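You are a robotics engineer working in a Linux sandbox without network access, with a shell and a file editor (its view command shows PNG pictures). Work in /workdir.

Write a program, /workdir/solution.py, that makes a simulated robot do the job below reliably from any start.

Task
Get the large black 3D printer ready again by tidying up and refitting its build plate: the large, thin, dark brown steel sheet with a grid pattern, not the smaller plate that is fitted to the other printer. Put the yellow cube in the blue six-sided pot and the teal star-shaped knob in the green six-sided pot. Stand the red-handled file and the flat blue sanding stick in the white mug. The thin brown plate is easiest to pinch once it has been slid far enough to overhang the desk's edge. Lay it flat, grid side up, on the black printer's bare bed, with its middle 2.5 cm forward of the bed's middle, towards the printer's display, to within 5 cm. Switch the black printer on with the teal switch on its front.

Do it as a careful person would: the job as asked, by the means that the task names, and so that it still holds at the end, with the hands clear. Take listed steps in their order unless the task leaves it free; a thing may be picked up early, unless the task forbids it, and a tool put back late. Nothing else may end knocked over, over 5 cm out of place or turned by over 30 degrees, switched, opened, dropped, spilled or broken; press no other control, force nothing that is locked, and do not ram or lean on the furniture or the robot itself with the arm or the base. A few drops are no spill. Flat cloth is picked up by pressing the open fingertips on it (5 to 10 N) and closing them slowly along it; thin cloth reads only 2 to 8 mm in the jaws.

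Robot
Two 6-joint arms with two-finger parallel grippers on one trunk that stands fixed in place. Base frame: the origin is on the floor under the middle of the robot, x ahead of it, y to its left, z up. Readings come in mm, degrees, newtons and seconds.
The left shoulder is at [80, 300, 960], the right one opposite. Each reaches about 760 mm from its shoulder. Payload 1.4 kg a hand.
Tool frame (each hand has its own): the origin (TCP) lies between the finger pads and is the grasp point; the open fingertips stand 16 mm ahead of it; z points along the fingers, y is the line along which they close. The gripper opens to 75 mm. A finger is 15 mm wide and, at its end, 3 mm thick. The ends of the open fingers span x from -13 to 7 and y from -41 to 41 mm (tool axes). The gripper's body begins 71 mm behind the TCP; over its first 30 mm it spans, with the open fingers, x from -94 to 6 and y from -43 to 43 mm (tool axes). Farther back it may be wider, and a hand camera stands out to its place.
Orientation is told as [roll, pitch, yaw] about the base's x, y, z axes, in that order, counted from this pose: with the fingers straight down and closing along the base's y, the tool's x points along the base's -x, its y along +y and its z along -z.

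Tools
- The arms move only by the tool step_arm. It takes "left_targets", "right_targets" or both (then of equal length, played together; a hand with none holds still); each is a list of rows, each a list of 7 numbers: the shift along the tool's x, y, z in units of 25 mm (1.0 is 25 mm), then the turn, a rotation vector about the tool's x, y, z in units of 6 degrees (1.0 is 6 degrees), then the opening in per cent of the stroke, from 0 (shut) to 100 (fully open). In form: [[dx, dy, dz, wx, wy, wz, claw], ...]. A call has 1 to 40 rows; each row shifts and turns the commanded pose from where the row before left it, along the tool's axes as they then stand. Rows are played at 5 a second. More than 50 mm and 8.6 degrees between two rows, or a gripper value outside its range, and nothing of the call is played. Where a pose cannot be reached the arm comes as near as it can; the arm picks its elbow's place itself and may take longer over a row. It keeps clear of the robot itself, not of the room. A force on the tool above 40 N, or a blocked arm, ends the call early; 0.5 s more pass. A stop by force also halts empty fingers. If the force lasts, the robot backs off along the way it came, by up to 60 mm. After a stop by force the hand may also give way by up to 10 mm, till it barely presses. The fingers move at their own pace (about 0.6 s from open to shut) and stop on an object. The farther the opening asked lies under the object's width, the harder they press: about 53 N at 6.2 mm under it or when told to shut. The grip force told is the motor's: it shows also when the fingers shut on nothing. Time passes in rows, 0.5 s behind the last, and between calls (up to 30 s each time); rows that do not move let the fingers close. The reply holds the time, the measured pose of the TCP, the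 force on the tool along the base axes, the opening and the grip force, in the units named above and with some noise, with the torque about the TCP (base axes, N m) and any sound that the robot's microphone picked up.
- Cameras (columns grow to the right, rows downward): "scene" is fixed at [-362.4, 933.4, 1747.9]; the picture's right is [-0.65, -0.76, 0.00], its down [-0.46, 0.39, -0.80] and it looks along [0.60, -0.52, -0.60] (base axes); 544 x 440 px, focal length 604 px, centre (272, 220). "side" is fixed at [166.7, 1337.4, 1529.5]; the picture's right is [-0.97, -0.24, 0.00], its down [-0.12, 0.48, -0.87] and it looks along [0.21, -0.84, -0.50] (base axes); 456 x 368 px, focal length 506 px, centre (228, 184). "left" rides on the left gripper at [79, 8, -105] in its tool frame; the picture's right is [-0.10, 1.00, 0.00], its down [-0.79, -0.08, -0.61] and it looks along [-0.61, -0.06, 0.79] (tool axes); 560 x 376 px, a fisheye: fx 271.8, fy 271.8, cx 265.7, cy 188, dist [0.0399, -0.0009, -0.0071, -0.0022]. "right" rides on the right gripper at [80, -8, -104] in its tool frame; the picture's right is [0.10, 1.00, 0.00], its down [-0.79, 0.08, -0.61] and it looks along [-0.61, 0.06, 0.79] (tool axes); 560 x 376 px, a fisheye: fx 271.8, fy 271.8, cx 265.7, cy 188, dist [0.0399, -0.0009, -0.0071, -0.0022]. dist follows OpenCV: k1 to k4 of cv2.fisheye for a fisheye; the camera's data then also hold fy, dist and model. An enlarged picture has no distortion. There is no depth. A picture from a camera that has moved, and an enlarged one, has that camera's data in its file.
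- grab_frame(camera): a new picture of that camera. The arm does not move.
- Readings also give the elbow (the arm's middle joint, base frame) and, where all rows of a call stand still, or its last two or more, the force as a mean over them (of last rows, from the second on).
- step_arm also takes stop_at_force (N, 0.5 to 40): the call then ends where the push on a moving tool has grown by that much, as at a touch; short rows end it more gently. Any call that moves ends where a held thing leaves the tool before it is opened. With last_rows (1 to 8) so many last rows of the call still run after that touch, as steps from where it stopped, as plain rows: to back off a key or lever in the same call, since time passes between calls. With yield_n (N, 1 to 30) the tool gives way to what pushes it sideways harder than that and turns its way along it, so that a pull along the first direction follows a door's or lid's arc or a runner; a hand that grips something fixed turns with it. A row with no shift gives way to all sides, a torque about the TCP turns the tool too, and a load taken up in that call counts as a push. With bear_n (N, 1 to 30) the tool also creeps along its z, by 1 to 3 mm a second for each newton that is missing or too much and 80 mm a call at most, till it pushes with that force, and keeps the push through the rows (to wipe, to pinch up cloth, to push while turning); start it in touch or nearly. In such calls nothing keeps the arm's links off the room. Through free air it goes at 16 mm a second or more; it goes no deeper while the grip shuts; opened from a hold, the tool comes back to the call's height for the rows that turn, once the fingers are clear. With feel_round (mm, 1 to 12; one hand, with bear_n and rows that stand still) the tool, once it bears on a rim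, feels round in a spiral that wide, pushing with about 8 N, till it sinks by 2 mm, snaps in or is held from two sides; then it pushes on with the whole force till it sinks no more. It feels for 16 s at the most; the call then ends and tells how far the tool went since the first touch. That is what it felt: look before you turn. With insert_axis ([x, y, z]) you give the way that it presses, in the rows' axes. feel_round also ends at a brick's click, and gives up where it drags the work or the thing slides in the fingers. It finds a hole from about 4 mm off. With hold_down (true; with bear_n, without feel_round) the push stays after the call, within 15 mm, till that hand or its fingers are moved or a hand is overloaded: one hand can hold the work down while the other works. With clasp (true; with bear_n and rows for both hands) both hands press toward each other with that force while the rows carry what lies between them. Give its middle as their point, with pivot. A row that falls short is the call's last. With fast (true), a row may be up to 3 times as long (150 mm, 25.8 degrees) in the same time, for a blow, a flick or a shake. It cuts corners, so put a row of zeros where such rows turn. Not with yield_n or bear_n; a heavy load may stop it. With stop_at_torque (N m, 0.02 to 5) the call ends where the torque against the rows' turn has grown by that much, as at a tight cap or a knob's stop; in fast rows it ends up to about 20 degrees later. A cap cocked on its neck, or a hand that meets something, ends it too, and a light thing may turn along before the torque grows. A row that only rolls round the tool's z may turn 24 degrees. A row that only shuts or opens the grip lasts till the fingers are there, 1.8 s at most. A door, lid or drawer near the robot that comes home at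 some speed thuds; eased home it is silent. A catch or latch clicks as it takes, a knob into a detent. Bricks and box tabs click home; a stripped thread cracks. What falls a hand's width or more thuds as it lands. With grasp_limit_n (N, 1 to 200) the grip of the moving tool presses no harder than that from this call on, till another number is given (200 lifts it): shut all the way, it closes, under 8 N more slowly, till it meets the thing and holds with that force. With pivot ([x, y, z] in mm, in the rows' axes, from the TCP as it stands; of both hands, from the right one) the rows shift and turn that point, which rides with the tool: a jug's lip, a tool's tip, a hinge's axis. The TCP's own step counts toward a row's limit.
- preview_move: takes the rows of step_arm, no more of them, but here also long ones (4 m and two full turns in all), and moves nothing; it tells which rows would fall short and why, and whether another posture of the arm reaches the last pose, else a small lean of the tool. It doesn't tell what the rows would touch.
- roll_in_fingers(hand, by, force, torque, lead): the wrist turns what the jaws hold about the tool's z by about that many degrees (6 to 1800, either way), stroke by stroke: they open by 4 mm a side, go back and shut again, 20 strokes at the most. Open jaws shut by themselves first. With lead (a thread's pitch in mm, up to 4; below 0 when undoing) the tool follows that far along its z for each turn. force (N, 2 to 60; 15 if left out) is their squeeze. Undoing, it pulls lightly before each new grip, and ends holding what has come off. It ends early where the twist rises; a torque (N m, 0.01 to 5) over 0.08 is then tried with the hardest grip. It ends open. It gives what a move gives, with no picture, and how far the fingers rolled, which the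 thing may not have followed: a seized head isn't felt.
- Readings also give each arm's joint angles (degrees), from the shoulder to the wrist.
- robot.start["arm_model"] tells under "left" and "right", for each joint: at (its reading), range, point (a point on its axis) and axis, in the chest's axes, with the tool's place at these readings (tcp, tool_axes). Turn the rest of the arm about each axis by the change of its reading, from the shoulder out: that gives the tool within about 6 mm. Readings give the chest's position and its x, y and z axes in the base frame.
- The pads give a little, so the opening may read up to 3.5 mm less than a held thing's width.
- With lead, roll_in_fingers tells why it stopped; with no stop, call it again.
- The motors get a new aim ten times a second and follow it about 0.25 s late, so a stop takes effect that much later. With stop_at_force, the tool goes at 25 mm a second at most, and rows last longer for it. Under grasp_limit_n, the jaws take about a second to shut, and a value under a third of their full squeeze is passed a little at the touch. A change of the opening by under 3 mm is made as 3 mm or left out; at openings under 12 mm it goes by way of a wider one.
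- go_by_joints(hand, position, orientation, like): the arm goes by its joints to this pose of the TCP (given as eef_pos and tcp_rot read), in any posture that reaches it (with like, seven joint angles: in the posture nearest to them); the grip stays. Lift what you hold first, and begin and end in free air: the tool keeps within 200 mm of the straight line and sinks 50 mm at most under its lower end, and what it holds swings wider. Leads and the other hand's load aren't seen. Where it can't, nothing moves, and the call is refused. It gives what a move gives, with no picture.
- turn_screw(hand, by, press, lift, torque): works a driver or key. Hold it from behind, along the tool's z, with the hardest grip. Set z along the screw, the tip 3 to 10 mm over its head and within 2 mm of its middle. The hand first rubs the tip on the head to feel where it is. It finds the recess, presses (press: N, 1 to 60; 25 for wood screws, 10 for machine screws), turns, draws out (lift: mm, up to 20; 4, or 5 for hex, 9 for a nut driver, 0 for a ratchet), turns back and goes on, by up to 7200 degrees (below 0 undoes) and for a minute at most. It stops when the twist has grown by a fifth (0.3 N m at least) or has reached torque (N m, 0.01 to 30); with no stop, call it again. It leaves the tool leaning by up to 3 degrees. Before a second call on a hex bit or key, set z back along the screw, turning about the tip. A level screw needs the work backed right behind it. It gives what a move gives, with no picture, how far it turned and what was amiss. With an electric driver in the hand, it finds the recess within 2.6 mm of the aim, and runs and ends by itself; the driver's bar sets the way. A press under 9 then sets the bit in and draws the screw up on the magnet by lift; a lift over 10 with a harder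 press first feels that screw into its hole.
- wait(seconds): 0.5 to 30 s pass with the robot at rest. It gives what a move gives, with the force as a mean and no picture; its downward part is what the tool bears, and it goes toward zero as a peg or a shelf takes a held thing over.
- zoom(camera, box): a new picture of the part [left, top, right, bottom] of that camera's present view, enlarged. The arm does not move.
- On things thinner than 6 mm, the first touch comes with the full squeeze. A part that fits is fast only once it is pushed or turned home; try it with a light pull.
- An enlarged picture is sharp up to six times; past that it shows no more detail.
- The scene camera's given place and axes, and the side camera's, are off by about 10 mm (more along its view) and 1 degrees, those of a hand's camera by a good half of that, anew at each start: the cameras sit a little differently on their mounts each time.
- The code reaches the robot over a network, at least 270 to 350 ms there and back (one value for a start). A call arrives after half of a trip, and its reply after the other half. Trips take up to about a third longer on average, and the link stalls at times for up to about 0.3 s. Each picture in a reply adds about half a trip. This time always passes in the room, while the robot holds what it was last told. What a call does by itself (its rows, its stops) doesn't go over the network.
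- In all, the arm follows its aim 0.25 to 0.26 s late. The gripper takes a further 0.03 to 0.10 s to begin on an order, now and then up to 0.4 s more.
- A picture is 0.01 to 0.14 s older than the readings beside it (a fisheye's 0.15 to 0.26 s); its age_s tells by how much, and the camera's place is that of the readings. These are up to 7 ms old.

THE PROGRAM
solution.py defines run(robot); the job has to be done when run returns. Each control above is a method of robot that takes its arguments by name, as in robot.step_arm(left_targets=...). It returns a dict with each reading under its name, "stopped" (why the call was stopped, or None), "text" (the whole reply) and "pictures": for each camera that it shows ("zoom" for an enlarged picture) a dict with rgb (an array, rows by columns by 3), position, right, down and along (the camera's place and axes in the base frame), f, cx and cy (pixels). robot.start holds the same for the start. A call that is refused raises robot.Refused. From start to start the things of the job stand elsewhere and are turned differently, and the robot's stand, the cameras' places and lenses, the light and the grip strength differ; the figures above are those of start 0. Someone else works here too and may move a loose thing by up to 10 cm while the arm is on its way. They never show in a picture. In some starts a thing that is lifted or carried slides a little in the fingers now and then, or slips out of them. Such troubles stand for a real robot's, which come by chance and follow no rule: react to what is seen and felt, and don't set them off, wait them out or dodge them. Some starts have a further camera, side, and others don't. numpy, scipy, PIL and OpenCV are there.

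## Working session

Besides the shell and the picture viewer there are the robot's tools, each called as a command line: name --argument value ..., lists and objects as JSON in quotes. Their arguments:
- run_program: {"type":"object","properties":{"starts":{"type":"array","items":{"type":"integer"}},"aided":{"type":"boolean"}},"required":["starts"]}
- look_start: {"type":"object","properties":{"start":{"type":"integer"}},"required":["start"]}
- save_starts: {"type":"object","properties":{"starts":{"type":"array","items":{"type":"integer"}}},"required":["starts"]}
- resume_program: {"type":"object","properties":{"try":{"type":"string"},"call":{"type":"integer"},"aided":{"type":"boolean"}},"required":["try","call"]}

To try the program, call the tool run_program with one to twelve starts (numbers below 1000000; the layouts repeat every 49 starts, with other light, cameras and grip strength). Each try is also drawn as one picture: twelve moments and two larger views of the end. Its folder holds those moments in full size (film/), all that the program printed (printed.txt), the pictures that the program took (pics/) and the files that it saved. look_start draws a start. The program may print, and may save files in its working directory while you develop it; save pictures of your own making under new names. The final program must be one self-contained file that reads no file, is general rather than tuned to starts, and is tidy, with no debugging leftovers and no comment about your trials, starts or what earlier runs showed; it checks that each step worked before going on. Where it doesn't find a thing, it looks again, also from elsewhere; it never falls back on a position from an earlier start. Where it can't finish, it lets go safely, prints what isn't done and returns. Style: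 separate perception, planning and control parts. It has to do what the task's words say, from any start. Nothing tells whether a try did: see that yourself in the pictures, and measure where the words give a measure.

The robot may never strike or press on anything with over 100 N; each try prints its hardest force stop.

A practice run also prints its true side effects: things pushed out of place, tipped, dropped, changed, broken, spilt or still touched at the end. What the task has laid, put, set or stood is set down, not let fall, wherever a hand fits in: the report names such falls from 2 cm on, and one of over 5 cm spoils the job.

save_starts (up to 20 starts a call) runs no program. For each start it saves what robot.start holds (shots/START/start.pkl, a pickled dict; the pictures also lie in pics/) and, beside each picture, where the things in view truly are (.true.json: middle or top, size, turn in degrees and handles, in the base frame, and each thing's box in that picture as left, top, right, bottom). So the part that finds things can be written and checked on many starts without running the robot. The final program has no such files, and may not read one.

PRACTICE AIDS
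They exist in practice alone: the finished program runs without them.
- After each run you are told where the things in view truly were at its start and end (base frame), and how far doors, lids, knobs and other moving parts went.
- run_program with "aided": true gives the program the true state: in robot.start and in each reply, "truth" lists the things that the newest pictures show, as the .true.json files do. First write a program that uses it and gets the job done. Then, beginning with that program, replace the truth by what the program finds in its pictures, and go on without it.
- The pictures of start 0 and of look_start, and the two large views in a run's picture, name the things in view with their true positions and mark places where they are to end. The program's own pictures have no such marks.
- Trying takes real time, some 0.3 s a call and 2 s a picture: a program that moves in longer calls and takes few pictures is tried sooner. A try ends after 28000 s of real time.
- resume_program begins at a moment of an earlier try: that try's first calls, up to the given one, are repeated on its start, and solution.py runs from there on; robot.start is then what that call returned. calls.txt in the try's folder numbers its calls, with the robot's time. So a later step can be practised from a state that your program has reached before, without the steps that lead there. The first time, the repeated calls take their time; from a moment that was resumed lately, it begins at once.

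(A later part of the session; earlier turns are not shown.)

run_program --starts '[322,323,324,325,326,327,328,329,330,331,332,333]' --aided false

```text
start 322: the program ran to its end; ended at 304 s after 152 calls; force stops 0; side effects: none; picture: runs/032_start322/film.png
truly, at the start (base frame, mm): test cube middle [555.0, 299.0, 754.0], turned -90.0 degrees; printed plant pot middle [406.0, 530.0, 768.0], turned -174.0 degrees; printed star knob middle [555.0, 229.0, 753.0], turned -90.0 degrees; printed plant pot middle [564.0, 535.0, 768.0], turned 30.0 degrees; hand file middle [435.0, 244.0, 747.0], turned -90.0 degrees; mug middle [770.0, 423.0, 787.0], turned -55.0 degrees; sanding stick middle [490.0, 249.0, 745.0], turned -90.0 degrees; build plate middle [488.0, 219.0, 746.0], turned -90.0 degrees; portal printer bed compartment top [728.0, -240.0, 885.0], turned -90.0 degrees; portal printer power switch middle [455.0, -108.0, 794.0], slid to 0.0 (shut 0.0, open 14.0); portal printer print button middle [461.0, -295.0, 796.0], slid to -0.0 (shut 0.0, open 3.0); portal printer heat button middle [461.0, -335.0, 796.0], slid to -0.0 (shut 0.0, open 3.0); portal printer level button middle [461.0, -375.0, 796.0], slid to -0.0 (shut 0.0, open 3.0); middle desk unit top drawer middle [578.0, 282.0, 627.0], slid to 0.0 (shut 0.0, open 400.0); filament spool middle [525.0, -618.0, 858.0], turned -172.0 degrees; portal printer bed middle [740.0, -240.0, 875.0], slid to -70.0 (shut -70.0, open 90.0)
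truly, at the end (base frame, mm): test cube middle [409.0, 529.0, 756.0], turned -60.0 degrees; printed plant pot middle [407.0, 529.0, 768.0], turned -174.0 degrees; printed star knob middle [564.0, 534.0, 756.0], turned -57.0 degrees; printed plant pot middle [564.0, 535.0, 768.0], turned 30.0 degrees; hand file middle [748.0, 430.0, 815.0], turned 49.0 degrees; mug middle [770.0, 423.0, 787.0], turned -55.0 degrees; sanding stick middle [746.0, 451.0, 817.0], turned -57.0 degrees; build plate middle [705.0, -244.0, 893.0], turned -91.0 degrees; portal printer bed compartment top [728.0, -240.0, 885.0], turned -90.0 degrees; filament spool middle [525.0, -618.0, 858.0], turned -172.0 degrees; spool stand front roller middle [471.0, -626.0, 762.0], turned to 0.4 degrees (shut 0.0, open 360.0); portal printer level button middle [461.0, -375.0, 796.0], slid to -0.0 (shut 0.0, open 3.0); portal printer heat button middle [461.0, -335.0, 796.0], slid to -0.0 (shut 0.0, open 3.0); spool stand middle [525.0, -618.0, 760.0], turned -82.0 degrees; portal printer print button middle [461.0, -295.0, 796.0], slid to -0.0 (shut 0.0, open 3.0)
truly, parts that move: portal printer power switch slides from 0 (shut) to 14 (open) mm: 0 at the start, 0 to 14 on the way, 14 at the end; portal printer print button slides from 0 (shut) to 3 (open) mm: -0 at the start, -0 to -0 on the way, -0 at the end; portal printer heat button slides from 0 (shut) to 3 (open) mm: -0 at the start, -0 to -0 on the way, -0 at the end; portal printer level button slides from 0 (shut) to 3 (open) mm: -0 at the start, -0 to -0 on the way, -0 at the end; middle desk unit top drawer slides from 0 (shut) to 400 (open) mm: 0 at the start, 0 to 0 on the way, 0 at the end; portal printer bed slides from -70 (shut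) to 90 (open) mm: -70 at the start, -70 to -70 on the way, -70 at the end; portal printer print head slides from -135 (shut) to 135 (open) mm: 130 at the start, 130 to 130 on the way, 130 at the end; portal printer gantry slides from 0 (shut) to 250 (open) mm: 250 at the start, 250 to 250 on the way, 250 at the end
Trouble: the fingers missed the yellow cube.
All done.

start 323: the program ran to its end; ended at 278 s after 145 calls; force stops 0; side effects: none; picture: runs/032_start323/film.png
truly, at the start (base frame, mm): test cube middle [505.0, 317.0, 754.0], turned -90.0 degrees; printed plant pot middle [359.0, 471.0, 768.0], turned 60.0 degrees; printed star knob middle [505.0, 247.0, 753.0], turned -90.0 degrees; printed plant pot middle [477.0, 527.0, 768.0], turned 14.0 degrees; hand file middle [385.0, 262.0, 747.0], turned -90.0 degrees; mug middle [671.0, 387.0, 787.0], turned -18.0 degrees; sanding stick middle [440.0, 267.0, 745.0], turned -90.0 degrees; build plate middle [438.0, 237.0, 746.0], turned -90.0 degrees; portal printer bed compartment top [678.0, -290.0, 885.0], turned -90.0 degrees; portal printer power switch middle [405.0, -158.0, 794.0], slid to 0.0 (shut 0.0, open 14.0); portal printer print button middle [411.0, -345.0, 796.0], slid to -0.0 (shut 0.0, open 3.0); portal printer heat button middle [411.0, -385.0, 796.0], slid to -0.0 (shut 0.0, open 3.0); portal printer level button middle [411.0, -425.0, 796.0], slid to -0.0 (shut 0.0, open 3.0); portal printer bed middle [690.0, -290.0, 875.0], slid to -70.0 (shut -70.0, open 90.0); desk light power switch middle [321.0, 893.0, 694.0], slid to 14.0 (shut 0.0, open 14.0); filament spool middle [475.0, -668.0, 858.0], turned -172.0 degrees
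truly, at the end (base frame, mm): test cube middle [357.0, 467.0, 756.0], turned -60.0 degrees; printed plant pot middle [359.0, 470.0, 768.0], turned 60.0 degrees; printed star knob middle [478.0, 527.0, 756.0], turned -59.0 degrees; printed plant pot middle [477.0, 527.0, 768.0], turned 14.0 degrees; hand file middle [644.0, 382.0, 814.0], turned 39.0 degrees; mug middle [671.0, 387.0, 787.0], turned -18.0 degrees; sanding stick middle [646.0, 403.0, 817.0], turned -17.0 degrees; build plate middle [654.0, -289.0, 891.0], turned -90.0 degrees; portal printer bed compartment top [678.0, -290.0, 885.0], turned -90.0 degrees; portal printer level button middle [411.0, -425.0, 796.0], slid to -0.0 (shut 0.0, open 3.0); filament spool middle [475.0, -668.0, 858.0], turned -172.0 degrees; portal printer heat button middle [411.0, -385.0, 796.0], slid to -0.0 (shut 0.0, open 3.0); spool stand front roller middle [421.0, -676.0, 762.0], turned to 0.4 degrees (shut 0.0, open 360.0); portal printer print button middle [411.0, -345.0, 796.0], slid to -0.0 (shut 0.0, open 3.0); spool stand middle [475.0, -668.0, 760.0], turned -82.0 degrees; portal printer print head middle [599.0, -420.0, 1198.0], slid to 130.0 (shut -135.0, open 135.0)
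truly, parts that move: portal printer power switch slides from 0 (shut) to 14 (open) mm: 0 at the start, 0 to 14 on the way, 14 at the end; portal printer print button slides from 0 (shut) to 3 (open) mm: -0 at the start, -0 to -0 on the way, -0 at the end; portal printer heat button slides from 0 (shut) to 3 (open) mm: -0 at the start, -0 to -0 on the way, -0 at the end; portal printer level button slides from 0 (shut) to 3 (open) mm: -0 at the start, -0 to -0 on the way, -0 at the end; portal printer bed slides from -70 (shut) to 90 (open) mm: -70 at the start, -70 to -70 on the way, -70 at the end; desk light power switch slides from 0 (shut) to 14 (open) mm: 14 at the start, 14 to 14 on the way, 14 at the end; portal printer gantry slides from 0 (shut) to 250 (open) mm: 250 at the start, 250 to 250 on the way, 250 at the end; portal printer print head slides from -135 (shut) to 135 (open) mm: 130 at the start, 130 to 130 on the way, 130 at the end
All done.

start 324: the program ran to its end; ended at 285 s after 148 calls; force stops 0; side effects: none; picture: runs/032_start324/film.png
truly, at the start (base frame, mm): test cube middle [555.0, 171.0, 754.0], turned -90.0 degrees; printed plant pot middle [453.0, 423.0, 768.0], turned -63.0 degrees; printed star knob middle [555.0, 101.0, 753.0], turned -90.0 degrees; printed plant pot middle [599.0, 380.0, 768.0], turned -75.0 degrees; hand file middle [435.0, 116.0, 747.0], turned -90.0 degrees; mug middle [803.0, 340.0, 787.0], turned 73.0 degrees; sanding stick middle [490.0, 121.0, 745.0], turned -90.0 degrees; build plate middle [488.0, 91.0, 746.0], turned -90.0 degrees; portal printer bed compartment top [728.0, -240.0, 885.0], turned -90.0 degrees; portal printer power switch middle [455.0, -108.0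, 794.0], slid to 0.0 (shut 0.0, open 14.0); portal printer print button middle [461.0, -295.0, 796.0], slid to -0.0 (shut 0.0, open 3.0); portal printer heat button middle [461.0, -335.0, 796.0], slid to -0.0 (shut 0.0, open 3.0); portal printer level button middle [461.0, -375.0, 796.0], slid to -0.0 (shut 0.0, open 3.0); middle desk unit top drawer middle [578.0, 282.0, 627.0], slid to 0.0 (shut 0.0, open 400.0); filament spool middle [525.0, -618.0, 858.0], turned -172.0 degrees; portal printer bed middle [740.0, -240.0, 875.0], slid to -70.0 (shut -70.0, open 90.0)
truly, at the end (base frame, mm): test cube middle [454.0, 420.0, 756.0], turned -71.0 degrees; printed plant pot middle [453.0, 421.0, 768.0], turned -62.0 degrees; printed star knob middle [600.0, 380.0, 756.0], turned -62.0 degrees; printed plant pot middle [599.0, 380.0, 768.0], turned -75.0 degrees; hand file middle [785.0, 327.0, 814.0], turned -23.0 degrees; mug middle [803.0, 340.0, 787.0], turned 73.0 degrees; sanding stick middle [794.0, 339.0, 814.0], turned 1.0 degrees; build plate middle [700.0, -241.0, 891.0], turned -90.0 degrees; portal printer bed compartment top [728.0, -240.0, 885.0], turned -90.0 degrees; filament spool middle [525.0, -618.0, 858.0], turned -172.0 degrees; spool stand front roller middle [471.0, -626.0, 762.0], turned to 0.4 degrees (shut 0.0, open 360.0); portal printer level button middle [461.0, -375.0, 796.0], slid to -0.0 (shut 0.0, open 3.0); portal printer heat button middle [461.0, -335.0, 796.0], slid to -0.0 (shut 0.0, open 3.0); spool stand middle [525.0, -618.0, 760.0], turned -82.0 degrees; portal printer print button middle [461.0, -295.0, 796.0], slid to -0.0 (shut 0.0, open 3.0)
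truly, parts that move: portal printer power switch slides from 0 (shut) to 14 (open) mm: 0 at the start, 0 to 14 on the way, 14 at the end; portal printer print button slides from 0 (shut) to 3 (open) mm: -0 at the start, -0 to -0 on the way, -0 at the end; portal printer heat button slides from 0 (shut) to 3 (open) mm: -0 at the start, -0 to -0 on the way, -0 at the end; portal printer level button slides from 0 (shut) to 3 (open) mm: -0 at the start, -0 to -0 on the way, -0 at the end; middle desk unit top drawer slides from 0 (shut) to 400 (open) mm: 0 at the start, 0 to 0 on the way, 0 at the end; portal printer bed slides from -70 (shut) to 90 (open) mm: -70 at the start, -70 to -70 on the way, -70 at the end; portal printer print head slides from -135 (shut) to 135 (open) mm: 130 at the start, 130 to 130 on the way, 130 at the end; portal printer gantry slides from 0 (shut) to 250 (open) mm: 250 at the start, 250 to 250 on the way, 250 at the end
All done.

start 325: the program ran to its end; ended at 298 s after 153 calls; force stops 0; side effects: none; picture: runs/032_start325/film.png
truly, at the start (base frame, mm): test cube middle [605.0, 244.0, 754.0], turned -90.0 degrees; printed plant pot middle [487.0, 466.0, 768.0], turned 138.0 degrees; printed star knob middle [605.0, 174.0, 753.0], turned -90.0 degrees; printed plant pot middle [612.0, 472.0, 768.0], turned 92.0 degrees; hand file middle [485.0, 189.0, 747.0], turned -90.0 degrees; mug middle [827.0, 318.0, 787.0], turned -60.0 degrees; sanding stick middle [540.0, 194.0, 745.0], turned -90.0 degrees; build plate middle [538.0, 164.0, 746.0], turned -90.0 degrees; portal printer bed compartment top [778.0, -290.0, 885.0], turned -90.0 degrees; portal printer power switch middle [505.0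, -158.0, 794.0], slid to 0.0 (shut 0.0, open 14.0); portal printer print button middle [511.0, -345.0, 796.0], slid to -0.0 (shut 0.0, open 3.0); portal printer level button middle [511.0, -425.0, 796.0], slid to -0.0 (shut 0.0, open 3.0); middle desk unit top drawer middle [628.0, 232.0, 627.0], slid to 0.0 (shut 0.0, open 400.0); portal printer bed middle [790.0, -290.0, 875.0], slid to -70.0 (shut -70.0, open 90.0); filament spool middle [575.0, -668.0, 858.0], turned -172.0 degrees; spool stand front roller middle [521.0, -676.0, 762.0], turned to 0.4 degrees (shut 0.0, open 360.0)
truly, at the end (base frame, mm): test cube middle [488.0, 465.0, 756.0], turned -68.0 degrees; printed plant pot middle [487.0, 466.0, 768.0], turned 138.0 degrees; printed star knob middle [612.0, 470.0, 756.0], turned -58.0 degrees; printed plant pot middle [611.0, 470.0, 768.0], turned 93.0 degrees; hand file middle [806.0, 327.0, 814.0], turned 33.0 degrees; mug middle [827.0, 318.0, 787.0], turned -60.0 degrees; sanding stick middle [801.0, 351.0, 816.0], turned -11.0 degrees; build plate middle [744.0, -290.0, 891.0], turned -90.0 degrees; portal printer bed compartment top [778.0, -290.0, 885.0], turned -90.0 degrees; portal printer power switch middle [505.0, -172.0, 794.0], slid to 14.0 (shut 0.0, open 14.0); portal printer level button middle [511.0, -425.0, 796.0], slid to -0.0 (shut 0.0, open 3.0); portal printer heat button middle [511.0, -385.0, 796.0], slid to -0.0 (shut 0.0, open 3.0); filament spool middle [575.0, -668.0, 858.0], turned -172.0 degrees; spool stand front roller middle [521.0, -676.0, 762.0], turned to 0.4 degrees (shut 0.0, open 360.0); portal printer print button middle [511.0, -345.0, 796.0], slid to -0.0 (shut 0.0, open 3.0); spool stand middle [575.0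, -668.0, 760.0], turned -82.0 degrees
truly, parts that move: portal printer power switch slides from 0 (shut) to 14 (open) mm: 0 at the start, 0 to 14 on the way, 14 at the end; portal printer print button slides from 0 (shut) to 3 (open) mm: -0 at the start, -0 to -0 on the way, -0 at the end; portal printer level button slides from 0 (shut) to 3 (open) mm: -0 at the start, -0 to -0 on the way, -0 at the end; middle desk unit top drawer slides from 0 (shut) to 400 (open) mm: 0 at the start, 0 to 0 on the way, 0 at the end; portal printer bed slides from -70 (shut) to 90 (open) mm: -70 at the start, -70 to -70 on the way, -70 at the end; spool stand front roller turns from 0 (shut) to 360 (open) degrees: 0.4 at the start, 0.4 to 0.4 on the way, 0.4 at the end; portal printer gantry slides from 0 (shut) to 250 (open) mm: 250 at the start, 250 to 250 on the way, 250 at the end; middle desk unit fourth drawer slides from 0 (shut) to 400 (open) mm: 0 at the start, 0 to 0 on the way, 0 at the end
All done.

start 326: the program ran to its end; ended at 297 s after 150 calls; force stops 0; side effects: none; picture: runs/032_start326/film.png
truly, at the start (base frame, mm): test cube middle [555.0, 221.0, 754.0], turned -90.0 degrees; printed plant pot middle [479.0, 370.0, 768.0], turned 11.0 degrees; printed star knob middle [555.0, 151.0, 753.0], turned -90.0 degrees; printed plant pot middle [510.0, 482.0, 768.0], turned 130.0 degrees; hand file middle [435.0, 166.0, 747.0], turned -90.0 degrees; mug middle [664.0, 493.0, 787.0], turned -1.0 degrees; sanding stick middle [490.0, 171.0, 745.0], turned -90.0 degrees; build plate middle [488.0, 141.0, 746.0], turned -90.0 degrees; portal printer bed compartment top [728.0, -340.0, 885.0], turned -90.0 degrees; portal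 printer power switch middle [455.0, -208.0, 794.0], slid to 0.0 (shut 0.0, open 14.0); portal printer print button middle [461.0, -395.0, 796.0], slid to -0.0 (shut 0.0, open 3.0); portal printer heat button middle [461.0, -435.0, 796.0], slid to -0.0 (shut 0.0, open 3.0); portal printer level button middle [461.0, -475.0, 796.0], slid to -0.0 (shut 0.0, open 3.0); middle desk unit top drawer middle [578.0, 182.0, 627.0], slid to 0.0 (shut 0.0, open 400.0); portal printer bed middle [740.0, -340.0, 875.0], slid to -70.0 (shut -70.0, open 90.0); left desk unit top drawer middle [578.0, 550.0, 627.0], slid to 0.0 (shut 0.0, open 400.0)
truly, at the end (base frame, mm): test cube middle [478.0, 371.0, 756.0], turned -68.0 degrees; printed plant pot middle [479.0, 370.0, 768.0], turned 11.0 degrees; printed star knob middle [511.0, 482.0, 756.0], turned -54.0 degrees; printed plant pot middle [510.0, 482.0, 768.0], turned 130.0 degrees; hand file middle [639.0, 482.0, 814.0], turned 66.0 degrees; mug middle [664.0, 493.0, 787.0], turned -1.0 degrees; sanding stick middle [631.0, 503.0, 817.0], turned -1.0 degrees; build plate middle [692.0, -334.0, 893.0], turned -88.0 degrees; portal printer bed compartment top [728.0, -340.0, 885.0], turned -90.0 degrees; portal printer power switch middle [455.0, -222.0, 794.0], slid to 14.0 (shut 0.0, open 14.0); portal printer level button middle [461.0, -475.0, 796.0], slid to -0.0 (shut 0.0, open 3.0); portal printer heat button middle [461.0, -435.0, 796.0], slid to -0.0 (shut 0.0, open 3.0); portal printer print button middle [461.0, -395.0, 796.0], slid to -0.0 (shut 0.0, open 3.0); filament spool middle [525.0, -718.0, 858.0], turned -172.0 degrees; spool stand front roller middle [471.0, -726.0, 762.0], turned to 0.4 degrees (shut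 0.0, open 360.0); spool stand middle [525.0, -718.0, 760.0], turned -82.0 degrees
truly, parts that move: portal printer power switch slides from 0 (shut) to 14 (open) mm: 0 at the start, 0 to 14 on the way, 14 at the end; portal printer print button slides from 0 (shut) to 3 (open) mm: -0 at the start, -0 to -0 on the way, -0 at the end; portal printer heat button slides from 0 (shut) to 3 (open) mm: -0 at the start, -0 to -0 on the way, -0 at the end; portal printer level button slides from 0 (shut) to 3 (open) mm: -0 at the start, -0 to -0 on the way, -0 at the end; middle desk unit top drawer slides from 0 (shut) to 400 (open) mm: 0 at the start, 0 to 0 on the way, 0 at the end; portal printer bed slides from -70 (shut) to 90 (open) mm: -70 at the start, -70 to -70 on the way, -70 at the end; left desk unit top drawer slides from 0 (shut) to 400 (open) mm: 0 at the start, 0 to 0 on the way, 0 at the end; portal printer gantry slides from 0 (shut) to 250 (open) mm: 250 at the start, 250 to 250 on the way, 250 at the end
All done.

start 327: the program ran to its end; ended at 285 s after 149 calls; force stops 0; side effects: none; picture: runs/032_start327/film.png
truly, at the start (base frame, mm): test cube middle [555.0, 292.0, 754.0], turned -90.0 degrees; printed plant pot middle [395.0, 506.0, 768.0], turned 130.0 degrees; printed star knob middle [555.0, 222.0, 753.0], turned -90.0 degrees; printed plant pot middle [520.0, 521.0, 768.0], turned 98.0 degrees; hand file middle [435.0, 237.0, 747.0], turned -90.0 degrees; mug middle [669.0, 543.0, 787.0], turned -97.0 degrees; sanding stick middle [490.0, 242.0, 745.0], turned -90.0 degrees; build plate middle [488.0, 212.0, 746.0], turned -90.0 degrees; portal printer bed compartment top [728.0, -290.0,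 885.0], turned -90.0 degrees; portal printer power switch middle [455.0, -158.0, 794.0], slid to 0.0 (shut 0.0, open 14.0); portal printer print button middle [461.0, -345.0, 796.0], slid to -0.0 (shut 0.0, open 3.0); portal printer heat button middle [461.0, -385.0, 796.0], slid to -0.0 (shut 0.0, open 3.0); portal printer level button middle [461.0, -425.0, 796.0], slid to -0.0 (shut 0.0, open 3.0); middle desk unit top drawer middle [578.0, 232.0, 627.0], slid to 0.0 (shut 0.0, open 400.0); portal printer bed middle [740.0, -290.0, 875.0], slid to -70.0 (shut -70.0, open 90.0); filament spool middle [525.0, -668.0, 858.0], turned -172.0 degrees
truly, at the end (base frame, mm): test cube middle [392.0, 502.0, 756.0], turned -26.0 degrees; printed plant pot middle [394.0, 505.0, 768.0], turned 129.0 degrees; printed star knob middle [519.0, 519.0, 756.0], turned -50.0 degrees; printed plant pot middle [520.0, 520.0, 768.0], turned 98.0 degrees; hand file middle [667.0, 548.0, 814.0], turned 68.0 degrees; mug middle [669.0, 543.0, 787.0], turned -97.0 degrees; sanding stick middle [655.0, 569.0, 817.0], turned -87.0 degrees; build plate middle [687.0, -296.0, 893.0], turned -90.0 degrees; portal printer bed compartment top [728.0, -290.0, 885.0], turned -90.0 degrees; portal printer power switch middle [455.0, -172.0, 794.0], slid to 14.0 (shut 0.0, open 14.0); portal printer level button middle [461.0, -425.0, 796.0], slid to -0.0 (shut 0.0, open 3.0); filament spool middle [525.0, -668.0, 858.0], turned -172.0 degrees; portal printer heat button middle [461.0, -385.0, 796.0], slid to -0.0 (shut 0.0, open 3.0); spool stand front roller middle [471.0, -676.0, 762.0], turned to 0.4 degrees (shut 0.0, open 360.0); portal printer print button middle [461.0, -345.0, 796.0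], slid to -0.0 (shut 0.0, open 3.0); spool stand middle [525.0, -668.0, 760.0], turned -82.0 degrees
truly, parts that move: portal printer power switch slides from 0 (shut) to 14 (open) mm: 0 at the start, 0 to 14 on the way, 14 at the end; portal printer print button slides from 0 (shut) to 3 (open) mm: -0 at the start, -0 to -0 on the way, -0 at the end; portal printer heat button slides from 0 (shut) to 3 (open) mm: -0 at the start, -0 to -0 on the way, -0 at the end; portal printer level button slides from 0 (shut) to 3 (open) mm: -0 at the start, -0 to -0 on the way, -0 at the end; middle desk unit top drawer slides from 0 (shut) to 400 (open) mm: 0 at the start, 0 to 0 on the way, 0 at the end; portal printer bed slides from -70 (shut) to 90 (open) mm: -70 at the start, -70 to -70 on the way, -70 at the end; portal printer gantry slides from 0 (shut) to 250 (open) mm: 250 at the start, 250 to 250 on the way, 250 at the end; portal printer print head slides from -135 (shut) to 135 (open) mm: 130 at the start, 130 to 130 on the way, 130 at the end
All done.

start 328: the program ran to its end; ended at 307 s after 158 calls; force stops 0; side effects: none; picture: runs/032_start328/film.png
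truly, at the start (base frame, mm): test cube middle [605.0, 87.0, 754.0], turned -90.0 degrees; printed plant pot middle [460.0, 249.0, 768.0], turned 48.0 degrees; printed star knob middle [605.0, 17.0, 753.0], turned -90.0 degrees; printed plant pot middle [563.0, 324.0, 768.0], turned 90.0 degrees; hand file middle [485.0, 32.0, 747.0], turned -90.0 degrees; mug middle [726.0, 331.0, 787.0], turned -158.0 degrees; sanding stick middle [540.0, 37.0, 745.0], turned -90.0 degrees; build plate middle [538.0, 7.0, 746.0], turned -90.0 degrees; portal printer bed compartment top [778.0, -340.0, 885.0], turned -90.0 degrees; portal printer power switch middle [505.0, -208.0, 794.0], slid to 0.0 (shut 0.0, open 14.0); portal printer print button middle [511.0, -395.0, 796.0], slid to -0.0 (shut 0.0, open 3.0); portal printer heat button middle [511.0, -435.0, 796.0], slid to -0.0 (shut 0.0, open 3.0); portal printer level button middle [511.0, -475.0, 796.0], slid to -0.0 (shut 0.0, open 3.0); middle desk unit top drawer middle [628.0, 182.0, 627.0], slid to 0.0 (shut 0.0, open 400.0); portal printer bed middle [790.0, -340.0, 875.0], slid to -70.0 (shut -70.0, open 90.0); left desk unit top drawer middle [628.0, 550.0, 627.0], slid to 0.0 (shut 0.0, open 400.0)
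truly, at the end (base frame, mm): test cube middle [459.0, 245.0, 756.0], turned -96.0 degrees; printed plant pot middle [461.0, 247.0, 768.0], turned 48.0 degrees; printed star knob middle [562.0, 324.0, 756.0], turned -57.0 degrees; printed plant pot middle [563.0, 324.0, 768.0], turned 90.0 degrees; hand file middle [732.0, 346.0, 814.0], turned -40.0 degrees; mug middle [726.0, 331.0, 787.0], turned -158.0 degrees; sanding stick middle [731.0, 324.0, 817.0], turned 25.0 degrees; build plate middle [745.0, -341.0, 891.0], turned -90.0 degrees; portal printer bed compartment top [778.0, -340.0, 885.0], turned -90.0 degrees; portal printer power switch middle [505.0, -222.0, 794.0], slid to 14.0 (shut 0.0, open 14.0); portal printer level button middle [511.0, -475.0, 796.0], slid to -0.0 (shut 0.0, open 3.0); portal printer heat button middle [511.0, -435.0, 796.0], slid to -0.0 (shut 0.0, open 3.0); portal printer print button middle [511.0, -395.0, 796.0], slid to -0.0 (shut 0.0, open 3.0); filament spool middle [575.0, -718.0, 858.0], turned -172.0 degrees; spool stand front roller middle [521.0, -726.0, 762.0], turned to 0.4 degrees (shut 0.0, open 360.0); spool stand middle [575.0, -718.0, 760.0], turned -82.0 degrees
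truly, parts that move: portal printer power switch slides from 0 (shut) to 14 (open) mm: 0 at the start, 0 to 14 on the way, 14 at the end; portal printer print button slides from 0 (shut) to 3 (open) mm: -0 at the start, -0 to -0 on the way, -0 at the end; portal printer heat button slides from 0 (shut) to 3 (open) mm: -0 at the start, -0 to -0 on the way, -0 at the end; portal printer level button slides from 0 (shut) to 3 (open) mm: -0 at the start, -0 to -0 on the way, -0 at the end; middle desk unit top drawer slides from 0 (shut) to 400 (open) mm: 0 at the start, 0 to 0 on the way, 0 at the end; portal printer bed slides from -70 (shut) to 90 (open) mm: -70 at the start, -70 to -70 on the way, -70 at the end; left desk unit top drawer slides from 0 (shut) to 400 (open) mm: 0 at the start, 0 to 0 on the way, 0 at the end; portal printer gantry slides from 0 (shut) to 250 (open) mm: 250 at the start, 250 to 250 on the way, 250 at the end
All done.

start 329: the program ran to its end; ended at 283 s after 150 calls; force stops 0; side effects: none; picture: runs/032_start329/film.png
truly, at the start (base frame, mm): test cube middle [555.0, 211.0, 754.0], turned -90.0 degrees; printed plant pot middle [513.0, 343.0, 768.0], turned 105.0 degrees; printed star knob middle [555.0, 141.0, 753.0], turned -90.0 degrees; printed plant pot middle [479.0, 449.0, 768.0], turned 117.0 degrees; hand file middle [435.0, 156.0, 747.0], turned -90.0 degrees; mug middle [750.0, 426.0, 787.0], turned -49.0 degrees; sanding stick middle [490.0, 161.0, 745.0], turned -90.0 degrees; build plate middle [488.0, 131.0, 746.0], turned -90.0 degrees; portal printer bed compartment top [728.0, -390.0, 885.0], turned -90.0 degrees; portal printer power switch middle [455.0, -258.0, 794.0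], slid to 0.0 (shut 0.0, open 14.0); portal printer print button middle [461.0, -445.0, 796.0], slid to -0.0 (shut 0.0, open 3.0); portal printer heat button middle [461.0, -485.0, 796.0], slid to -0.0 (shut 0.0, open 3.0); portal printer level button middle [461.0, -525.0, 796.0], slid to -0.0 (shut 0.0, open 3.0); portal printer bed middle [740.0, -390.0, 875.0], slid to -70.0 (shut -70.0, open 90.0); middle desk unit top drawer middle [578.0, 132.0, 627.0], slid to 0.0 (shut 0.0, open 400.0); left desk unit top drawer middle [578.0, 500.0, 627.0], slid to 0.0 (shut 0.0, open 400.0)
truly, at the end (base frame, mm): test cube middle [415.0, 328.0, 756.0], turned -86.0 degrees; printed plant pot middle [415.0, 328.0, 768.0], turned 106.0 degrees; printed star knob middle [478.0, 448.0, 756.0], turned -55.0 degrees; printed plant pot middle [479.0, 449.0, 768.0], turned 117.0 degrees; hand file middle [731.0, 451.0, 814.0], turned -62.0 degrees; mug middle [750.0, 426.0, 787.0], turned -49.0 degrees; sanding stick middle [721.0, 438.0, 817.0], turned -30.0 degrees; build plate middle [690.0, -392.0, 891.0], turned -90.0 degrees; portal printer bed compartment top [728.0, -390.0, 885.0], turned -90.0 degrees; portal printer power switch middle [455.0, -272.0, 794.0], slid to 14.0 (shut 0.0, open 14.0); portal printer level button middle [461.0, -525.0, 796.0], slid to -0.0 (shut 0.0, open 3.0); portal printer heat button middle [461.0, -485.0, 796.0], slid to -0.0 (shut 0.0, open 3.0); portal printer print button middle [461.0, -445.0, 796.0], slid to -0.0 (shut 0.0, open 3.0); filament spool middle [525.0, -768.0, 858.0], turned -172.0 degrees; spool stand middle [525.0, -768.0, 760.0], turned -82.0 degrees; portal printer print head middle [649.0, -520.0, 1198.0], slid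 to 130.0 (shut -135.0, open 135.0)
truly, parts that move: portal printer power switch slides from 0 (shut) to 14 (open) mm: 0 at the start, 0 to 14 on the way, 14 at the end; portal printer print button slides from 0 (shut) to 3 (open) mm: -0 at the start, -0 to -0 on the way, -0 at the end; portal printer heat button slides from 0 (shut) to 3 (open) mm: -0 at the start, -0 to -0 on the way, -0 at the end; portal printer level button slides from 0 (shut) to 3 (open) mm: -0 at the start, -0 to -0 on the way, -0 at the end; portal printer bed slides from -70 (shut) to 90 (open) mm: -70 at the start, -70 to -70 on the way, -70 at the end; middle desk unit top drawer slides from 0 (shut) to 400 (open) mm: 0 at the start, 0 to 0 on the way, 0 at the end; left desk unit top drawer slides from 0 (shut) to 400 (open) mm: 0 at the start, 0 to 0 on the way, 0 at the end; portal printer gantry slides from 0 (shut) to 250 (open) mm: 250 at the start, 250 to 250 on the way, 250 at the end
All done.

start 330: the program ran to its end; ended at 291 s after 152 calls; force stops 0; side effects: none; picture: runs/032_start330/film.png
truly, at the start (base frame, mm): test cube middle [555.0, 285.0, 754.0], turned -90.0 degrees; printed plant pot middle [446.0, 507.0, 768.0], turned -175.0 degrees; printed star knob middle [555.0, 215.0, 753.0], turned -90.0 degrees; printed plant pot middle [569.0, 559.0, 768.0], turned -32.0 degrees; hand file middle [435.0, 230.0, 747.0], turned -90.0 degrees; mug middle [731.0, 558.0, 787.0], turned 64.0 degrees; sanding stick middle [490.0, 235.0, 745.0], turned -90.0 degrees; build plate middle [488.0, 205.0, 746.0], turned -90.0 degrees; portal printer bed compartment top [728.0, -290.0, 885.0], turned -90.0 degrees; portal printer power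 switch middle [455.0, -158.0, 794.0], slid to 0.0 (shut 0.0, open 14.0); portal printer print button middle [461.0, -345.0, 796.0], slid to -0.0 (shut 0.0, open 3.0); portal printer heat button middle [461.0, -385.0, 796.0], slid to -0.0 (shut 0.0, open 3.0); portal printer level button middle [461.0, -425.0, 796.0], slid to -0.0 (shut 0.0, open 3.0); middle desk unit top drawer middle [578.0, 232.0, 627.0], slid to 0.0 (shut 0.0, open 400.0); portal printer bed middle [740.0, -290.0, 875.0], slid to -70.0 (shut -70.0, open 90.0); filament spool middle [525.0, -668.0, 858.0], turned -172.0 degrees
truly, at the end (base frame, mm): test cube middle [443.0, 505.0, 756.0], turned -48.0 degrees; printed plant pot middle [446.0, 507.0, 768.0], turned -175.0 degrees; printed star knob middle [568.0, 559.0, 756.0], turned -56.0 degrees; printed plant pot middle [569.0, 559.0, 768.0], turned -32.0 degrees; hand file middle [714.0, 532.0, 814.0], turned 53.0 degrees; mug middle [731.0, 558.0, 787.0], turned 64.0 degrees; sanding stick middle [700.0, 554.0, 817.0], turned -175.0 degrees; build plate middle [700.0, -291.0, 891.0], turned -90.0 degrees; portal printer bed compartment top [728.0, -290.0, 885.0], turned -90.0 degrees; portal printer level button middle [461.0, -425.0, 796.0], slid to -0.0 (shut 0.0, open 3.0); filament spool middle [525.0, -668.0, 858.0], turned -172.0 degrees; portal printer heat button middle [461.0, -385.0, 796.0], slid to -0.0 (shut 0.0, open 3.0); spool stand front roller middle [471.0, -676.0, 762.0], turned to 0.4 degrees (shut 0.0, open 360.0); portal printer print button middle [461.0, -345.0, 796.0], slid to -0.0 (shut 0.0, open 3.0); spool stand middle [525.0, -668.0, 760.0], turned -82.0 degrees
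truly, parts that move: portal printer power switch slides from 0 (shut) to 14 (open) mm: 0 at the start, 0 to 14 on the way, 14 at the end; portal printer print button slides from 0 (shut) to 3 (open) mm: -0 at the start, -0 to -0 on the way, -0 at the end; portal printer heat button slides from 0 (shut) to 3 (open) mm: -0 at the start, -0 to -0 on the way, -0 at the end; portal printer level button slides from 0 (shut) to 3 (open) mm: -0 at the start, -0 to -0 on the way, -0 at the end; middle desk unit top drawer slides from 0 (shut) to 400 (open) mm: 0 at the start, 0 to 0 on the way, 0 at the end; portal printer bed slides from -70 (shut) to 90 (open) mm: -70 at the start, -70 to -70 on the way, -70 at the end; portal printer gantry slides from 0 (shut) to 250 (open) mm: 250 at the start, 250 to 250 on the way, 250 at the end; portal printer print head slides from -135 (shut) to 135 (open) mm: 130 at the start, 130 to 130 on the way, 130 at the end
All done.

start 331: the program ran to its end; ended at 283 s after 149 calls; force stops 0; side effects: none; picture: runs/032_start331/film.png
truly, at the start (base frame, mm): test cube middle [555.0, 242.0, 754.0], turned -90.0 degrees; printed plant pot middle [395.0, 403.0, 768.0], turned 98.0 degrees; printed star knob middle [555.0, 172.0, 753.0], turned -90.0 degrees; printed plant pot middle [541.0, 403.0, 768.0], turned -158.0 degrees; hand file middle [435.0, 187.0, 747.0], turned -90.0 degrees; mug middle [666.0, 485.0, 787.0], turned -179.0 degrees; sanding stick middle [490.0, 192.0, 745.0], turned -90.0 degrees; build plate middle [488.0, 162.0, 746.0], turned -90.0 degrees; portal printer bed compartment top [728.0, -290.0, 885.0], turned -90.0 degrees; portal printer power switch middle [455.0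, -158.0, 794.0], slid to 0.0 (shut 0.0, open 14.0); portal printer print button middle [461.0, -345.0, 796.0], slid to -0.0 (shut 0.0, open 3.0); portal printer heat button middle [461.0, -385.0, 796.0], slid to -0.0 (shut 0.0, open 3.0); portal printer level button middle [461.0, -425.0, 796.0], slid to -0.0 (shut 0.0, open 3.0); middle desk unit top drawer middle [578.0, 232.0, 627.0], slid to 0.0 (shut 0.0, open 400.0); portal printer bed middle [740.0, -290.0, 875.0], slid to -70.0 (shut -70.0, open 90.0); filament spool middle [525.0, -668.0, 858.0], turned -172.0 degrees
truly, at the end (base frame, mm): test cube middle [392.0, 403.0, 756.0], turned -82.0 degrees; printed plant pot middle [395.0, 403.0, 768.0], turned 98.0 degrees; printed star knob middle [541.0, 403.0, 756.0], turned -59.0 degrees; printed plant pot middle [541.0, 403.0, 768.0], turned -158.0 degrees; hand file middle [673.0, 477.0, 814.0], turned 41.0 degrees; mug middle [666.0, 485.0, 787.0], turned -179.0 degrees; sanding stick middle [672.0, 500.0, 817.0], turned -159.0 degrees; build plate middle [695.0, -293.0, 893.0], turned -90.0 degrees; portal printer bed compartment top [728.0, -290.0, 885.0], turned -90.0 degrees; portal printer power switch middle [455.0, -172.0, 794.0], slid to 14.0 (shut 0.0, open 14.0); portal printer level button middle [461.0, -425.0, 796.0], slid to -0.0 (shut 0.0, open 3.0); portal printer heat button middle [461.0, -385.0, 796.0], slid to -0.0 (shut 0.0, open 3.0); filament spool middle [525.0, -668.0, 858.0], turned -172.0 degrees; spool stand front roller middle [471.0, -676.0, 762.0], turned to 0.4 degrees (shut 0.0, open 360.0); portal printer print button middle [461.0, -345.0, 796.0], slid to -0.0 (shut 0.0, open 3.0); spool stand middle [525.0, -668.0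, 760.0], turned -82.0 degrees
truly, parts that move: portal printer power switch slides from 0 (shut) to 14 (open) mm: 0 at the start, 0 to 14 on the way, 14 at the end; portal printer print button slides from 0 (shut) to 3 (open) mm: -0 at the start, -0 to -0 on the way, -0 at the end; portal printer heat button slides from 0 (shut) to 3 (open) mm: -0 at the start, -0 to -0 on the way, -0 at the end; portal printer level button slides from 0 (shut) to 3 (open) mm: -0 at the start, -0 to -0 on the way, -0 at the end; middle desk unit top drawer slides from 0 (shut) to 400 (open) mm: 0 at the start, 0 to 0 on the way, 0 at the end; portal printer bed slides from -70 (shut) to 90 (open) mm: -70 at the start, -70 to -70 on the way, -70 at the end; portal printer gantry slides from 0 (shut) to 250 (open) mm: 250 at the start, 250 to 250 on the way, 250 at the end; portal printer print head slides from -135 (shut) to 135 (open) mm: 130 at the start, 130 to 130 on the way, 130 at the end
All done.

start 332: the program ran to its end; ended at 285 s after 144 calls; force stops 0; side effects: none; picture: runs/032_start332/film.png
truly, at the start (base frame, mm): test cube middle [505.0, 196.0, 754.0], turned -90.0 degrees; printed plant pot middle [342.0, 378.0, 768.0], turned -16.0 degrees; printed star knob middle [505.0, 126.0, 753.0], turned -90.0 degrees; printed plant pot middle [450.0, 476.0, 768.0], turned 44.0 degrees; hand file middle [385.0, 141.0, 747.0], turned -90.0 degrees; mug middle [620.0, 407.0, 787.0], turned -96.0 degrees; sanding stick middle [440.0, 146.0, 745.0], turned -90.0 degrees; build plate middle [438.0, 116.0, 746.0], turned -90.0 degrees; portal printer bed compartment top [678.0, -440.0, 885.0], turned -90.0 degrees; portal printer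 power switch middle [405.0, -308.0, 794.0], slid to 0.0 (shut 0.0, open 14.0); portal printer print button middle [411.0, -495.0, 796.0], slid to -0.0 (shut 0.0, open 3.0); portal printer heat button middle [411.0, -535.0, 796.0], slid to -0.0 (shut 0.0, open 3.0); portal printer level button middle [411.0, -575.0, 796.0], slid to -0.0 (shut 0.0, open 3.0); portal printer bed middle [690.0, -440.0, 875.0], slid to -70.0 (shut -70.0, open 90.0); left desk unit top drawer middle [528.0, 450.0, 627.0], slid to 0.0 (shut 0.0, open 400.0); middle desk unit top drawer middle [528.0, 82.0, 627.0], slid to 0.0 (shut 0.0, open 400.0)
truly, at the end (base frame, mm): test cube middle [342.0, 377.0, 756.0], turned -72.0 degrees; printed plant pot middle [343.0, 378.0, 768.0], turned -17.0 degrees; printed star knob middle [449.0, 476.0, 756.0], turned -43.0 degrees; printed plant pot middle [450.0, 476.0, 768.0], turned 44.0 degrees; hand file middle [612.0, 416.0, 814.0], turned 45.0 degrees; mug middle [620.0, 407.0, 787.0], turned -96.0 degrees; sanding stick middle [611.0, 440.0, 817.0], turned 88.0 degrees; build plate middle [652.0, -444.0, 893.0], turned -91.0 degrees; portal printer bed compartment top [678.0, -440.0, 885.0], turned -90.0 degrees; portal printer power switch middle [405.0, -322.0, 794.0], slid to 14.0 (shut 0.0, open 14.0); portal printer heat button middle [411.0, -535.0, 796.0], slid to -0.0 (shut 0.0, open 3.0); portal printer level button middle [411.0, -575.0, 796.0], slid to -0.0 (shut 0.0, open 3.0); portal printer print button middle [411.0, -495.0, 796.0], slid to -0.0 (shut 0.0, open 3.0); filament spool middle [475.0, -818.0, 858.0], turned -172.0 degrees; spool stand front roller middle [421.0, -826.0, 762.0], turned to 0.4 degrees (shut 0.0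, open 360.0); portal printer print head middle [599.0, -570.0, 1198.0], slid to 130.0 (shut -135.0, open 135.0)
truly, parts that move: portal printer power switch slides from 0 (shut) to 14 (open) mm: 0 at the start, 0 to 14 on the way, 14 at the end; portal printer print button slides from 0 (shut) to 3 (open) mm: -0 at the start, -0 to -0 on the way, -0 at the end; portal printer heat button slides from 0 (shut) to 3 (open) mm: -0 at the start, -0 to -0 on the way, -0 at the end; portal printer level button slides from 0 (shut) to 3 (open) mm: -0 at the start, -0 to -0 on the way, -0 at the end; portal printer bed slides from -70 (shut) to 90 (open) mm: -70 at the start, -70 to -70 on the way, -70 at the end; left desk unit top drawer slides from 0 (shut) to 400 (open) mm: 0 at the start, 0 to 0 on the way, 0 at the end; middle desk unit top drawer slides from 0 (shut) to 400 (open) mm: 0 at the start, 0 to 0 on the way, 0 at the end; portal printer gantry slides from 0 (shut) to 250 (open) mm: 250 at the start, 250 to 250 on the way, 250 at the end
All done.

start 333: the program ran to its end; ended at 296 s after 154 calls; force stops 0; side effects: none; picture: runs/032_start333/film.png
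truly, at the start (base frame, mm): test cube middle [505.0, 320.0, 754.0], turned -90.0 degrees; printed plant pot middle [353.0, 516.0, 768.0], turned -170.0 degrees; printed star knob middle [505.0, 250.0, 753.0], turned -90.0 degrees; printed plant pot middle [472.0, 548.0, 768.0], turned -175.0 degrees; hand file middle [385.0, 265.0, 747.0], turned -90.0 degrees; mug middle [682.0, 364.0, 787.0], turned -101.0 degrees; sanding stick middle [440.0, 270.0, 745.0], turned -90.0 degrees; build plate middle [438.0, 240.0, 746.0], turned -90.0 degrees; portal printer bed compartment top [678.0, -290.0, 885.0], turned -90.0 degrees; portal printer power switch middle [405.0, -158.0, 794.0], slid to 0.0 (shut 0.0, open 14.0); portal printer print button middle [411.0, -345.0, 796.0], slid to -0.0 (shut 0.0, open 3.0); portal printer heat button middle [411.0, -385.0, 796.0], slid to -0.0 (shut 0.0, open 3.0); portal printer level button middle [411.0, -425.0, 796.0], slid to -0.0 (shut 0.0, open 3.0); portal printer bed middle [690.0, -290.0, 875.0], slid to -70.0 (shut -70.0, open 90.0); desk light power switch middle [321.0, 893.0, 694.0], slid to 14.0 (shut 0.0, open 14.0); filament spool middle [475.0, -668.0, 858.0], turned -172.0 degrees
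truly, at the end (base frame, mm): test cube middle [353.0, 514.0, 756.0], turned -53.0 degrees; printed plant pot middle [353.0, 514.0, 768.0], turned -169.0 degrees; printed star knob middle [471.0, 548.0, 756.0], turned -51.0 degrees; printed plant pot middle [472.0, 548.0, 768.0], turned -175.0 degrees; hand file middle [674.0, 374.0, 814.0], turned 40.0 degrees; mug middle [682.0, 364.0, 787.0], turned -100.0 degrees; sanding stick middle [677.0, 398.0, 817.0], turned -96.0 degrees; build plate middle [653.0, -287.0, 893.0], turned -90.0 degrees; portal printer bed compartment top [678.0, -290.0, 885.0], turned -90.0 degrees; portal printer level button middle [411.0, -425.0, 796.0], slid to -0.0 (shut 0.0, open 3.0); filament spool middle [475.0, -668.0, 858.0], turned -172.0 degrees; portal printer heat button middle [411.0, -385.0, 796.0], slid to -0.0 (shut 0.0, open 3.0); spool stand front roller middle [421.0, -676.0, 762.0], turned to 0.4 degrees (shut 0.0, open 360.0); portal printer print button middle [411.0, -345.0, 796.0], slid to -0.0 (shut 0.0, open 3.0); spool stand middle [475.0, -668.0, 760.0], turned -82.0 degrees; portal printer print head middle [599.0, -420.0, 1198.0], slid to 130.0 (shut -135.0, open 135.0)
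truly, parts that move: portal printer power switch slides from 0 (shut) to 14 (open) mm: 0 at the start, 0 to 14 on the way, 14 at the end; portal printer print button slides from 0 (shut) to 3 (open) mm: -0 at the start, -0 to -0 on the way, -0 at the end; portal printer heat button slides from 0 (shut) to 3 (open) mm: -0 at the start, -0 to -0 on the way, -0 at the end; portal printer level button slides from 0 (shut) to 3 (open) mm: -0 at the start, -0 to -0 on the way, -0 at the end; portal printer bed slides from -70 (shut) to 90 (open) mm: -70 at the start, -70 to -70 on the way, -70 at the end; desk light power switch slides from 0 (shut) to 14 (open) mm: 14 at the start, 14 to 14 on the way, 14 at the end; portal printer gantry slides from 0 (shut) to 250 (open) mm: 250 at the start, 250 to 250 on the way, 250 at the end; portal printer print head slides from -135 (shut) to 135 (open) mm: 130 at the start, 130 to 130 on the way, 130 at the end
All done.
```

```bash
cd /workdir && cp solution.py keep/sol_032.py && ls runs | tail -15 && ls runs/032_start329 && cat runs/032_start329/printed.txt | head -50
```

```text
031_start319
031_start320
031_start321
032_start322
032_start323
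032_start324
032_start325
032_start326
032_start327
032_start328
032_start329
032_start330
032_start331
032_start332
032_start333
calls.txt
film
film.png
pics
printed.txt
solution.py
All done.
```

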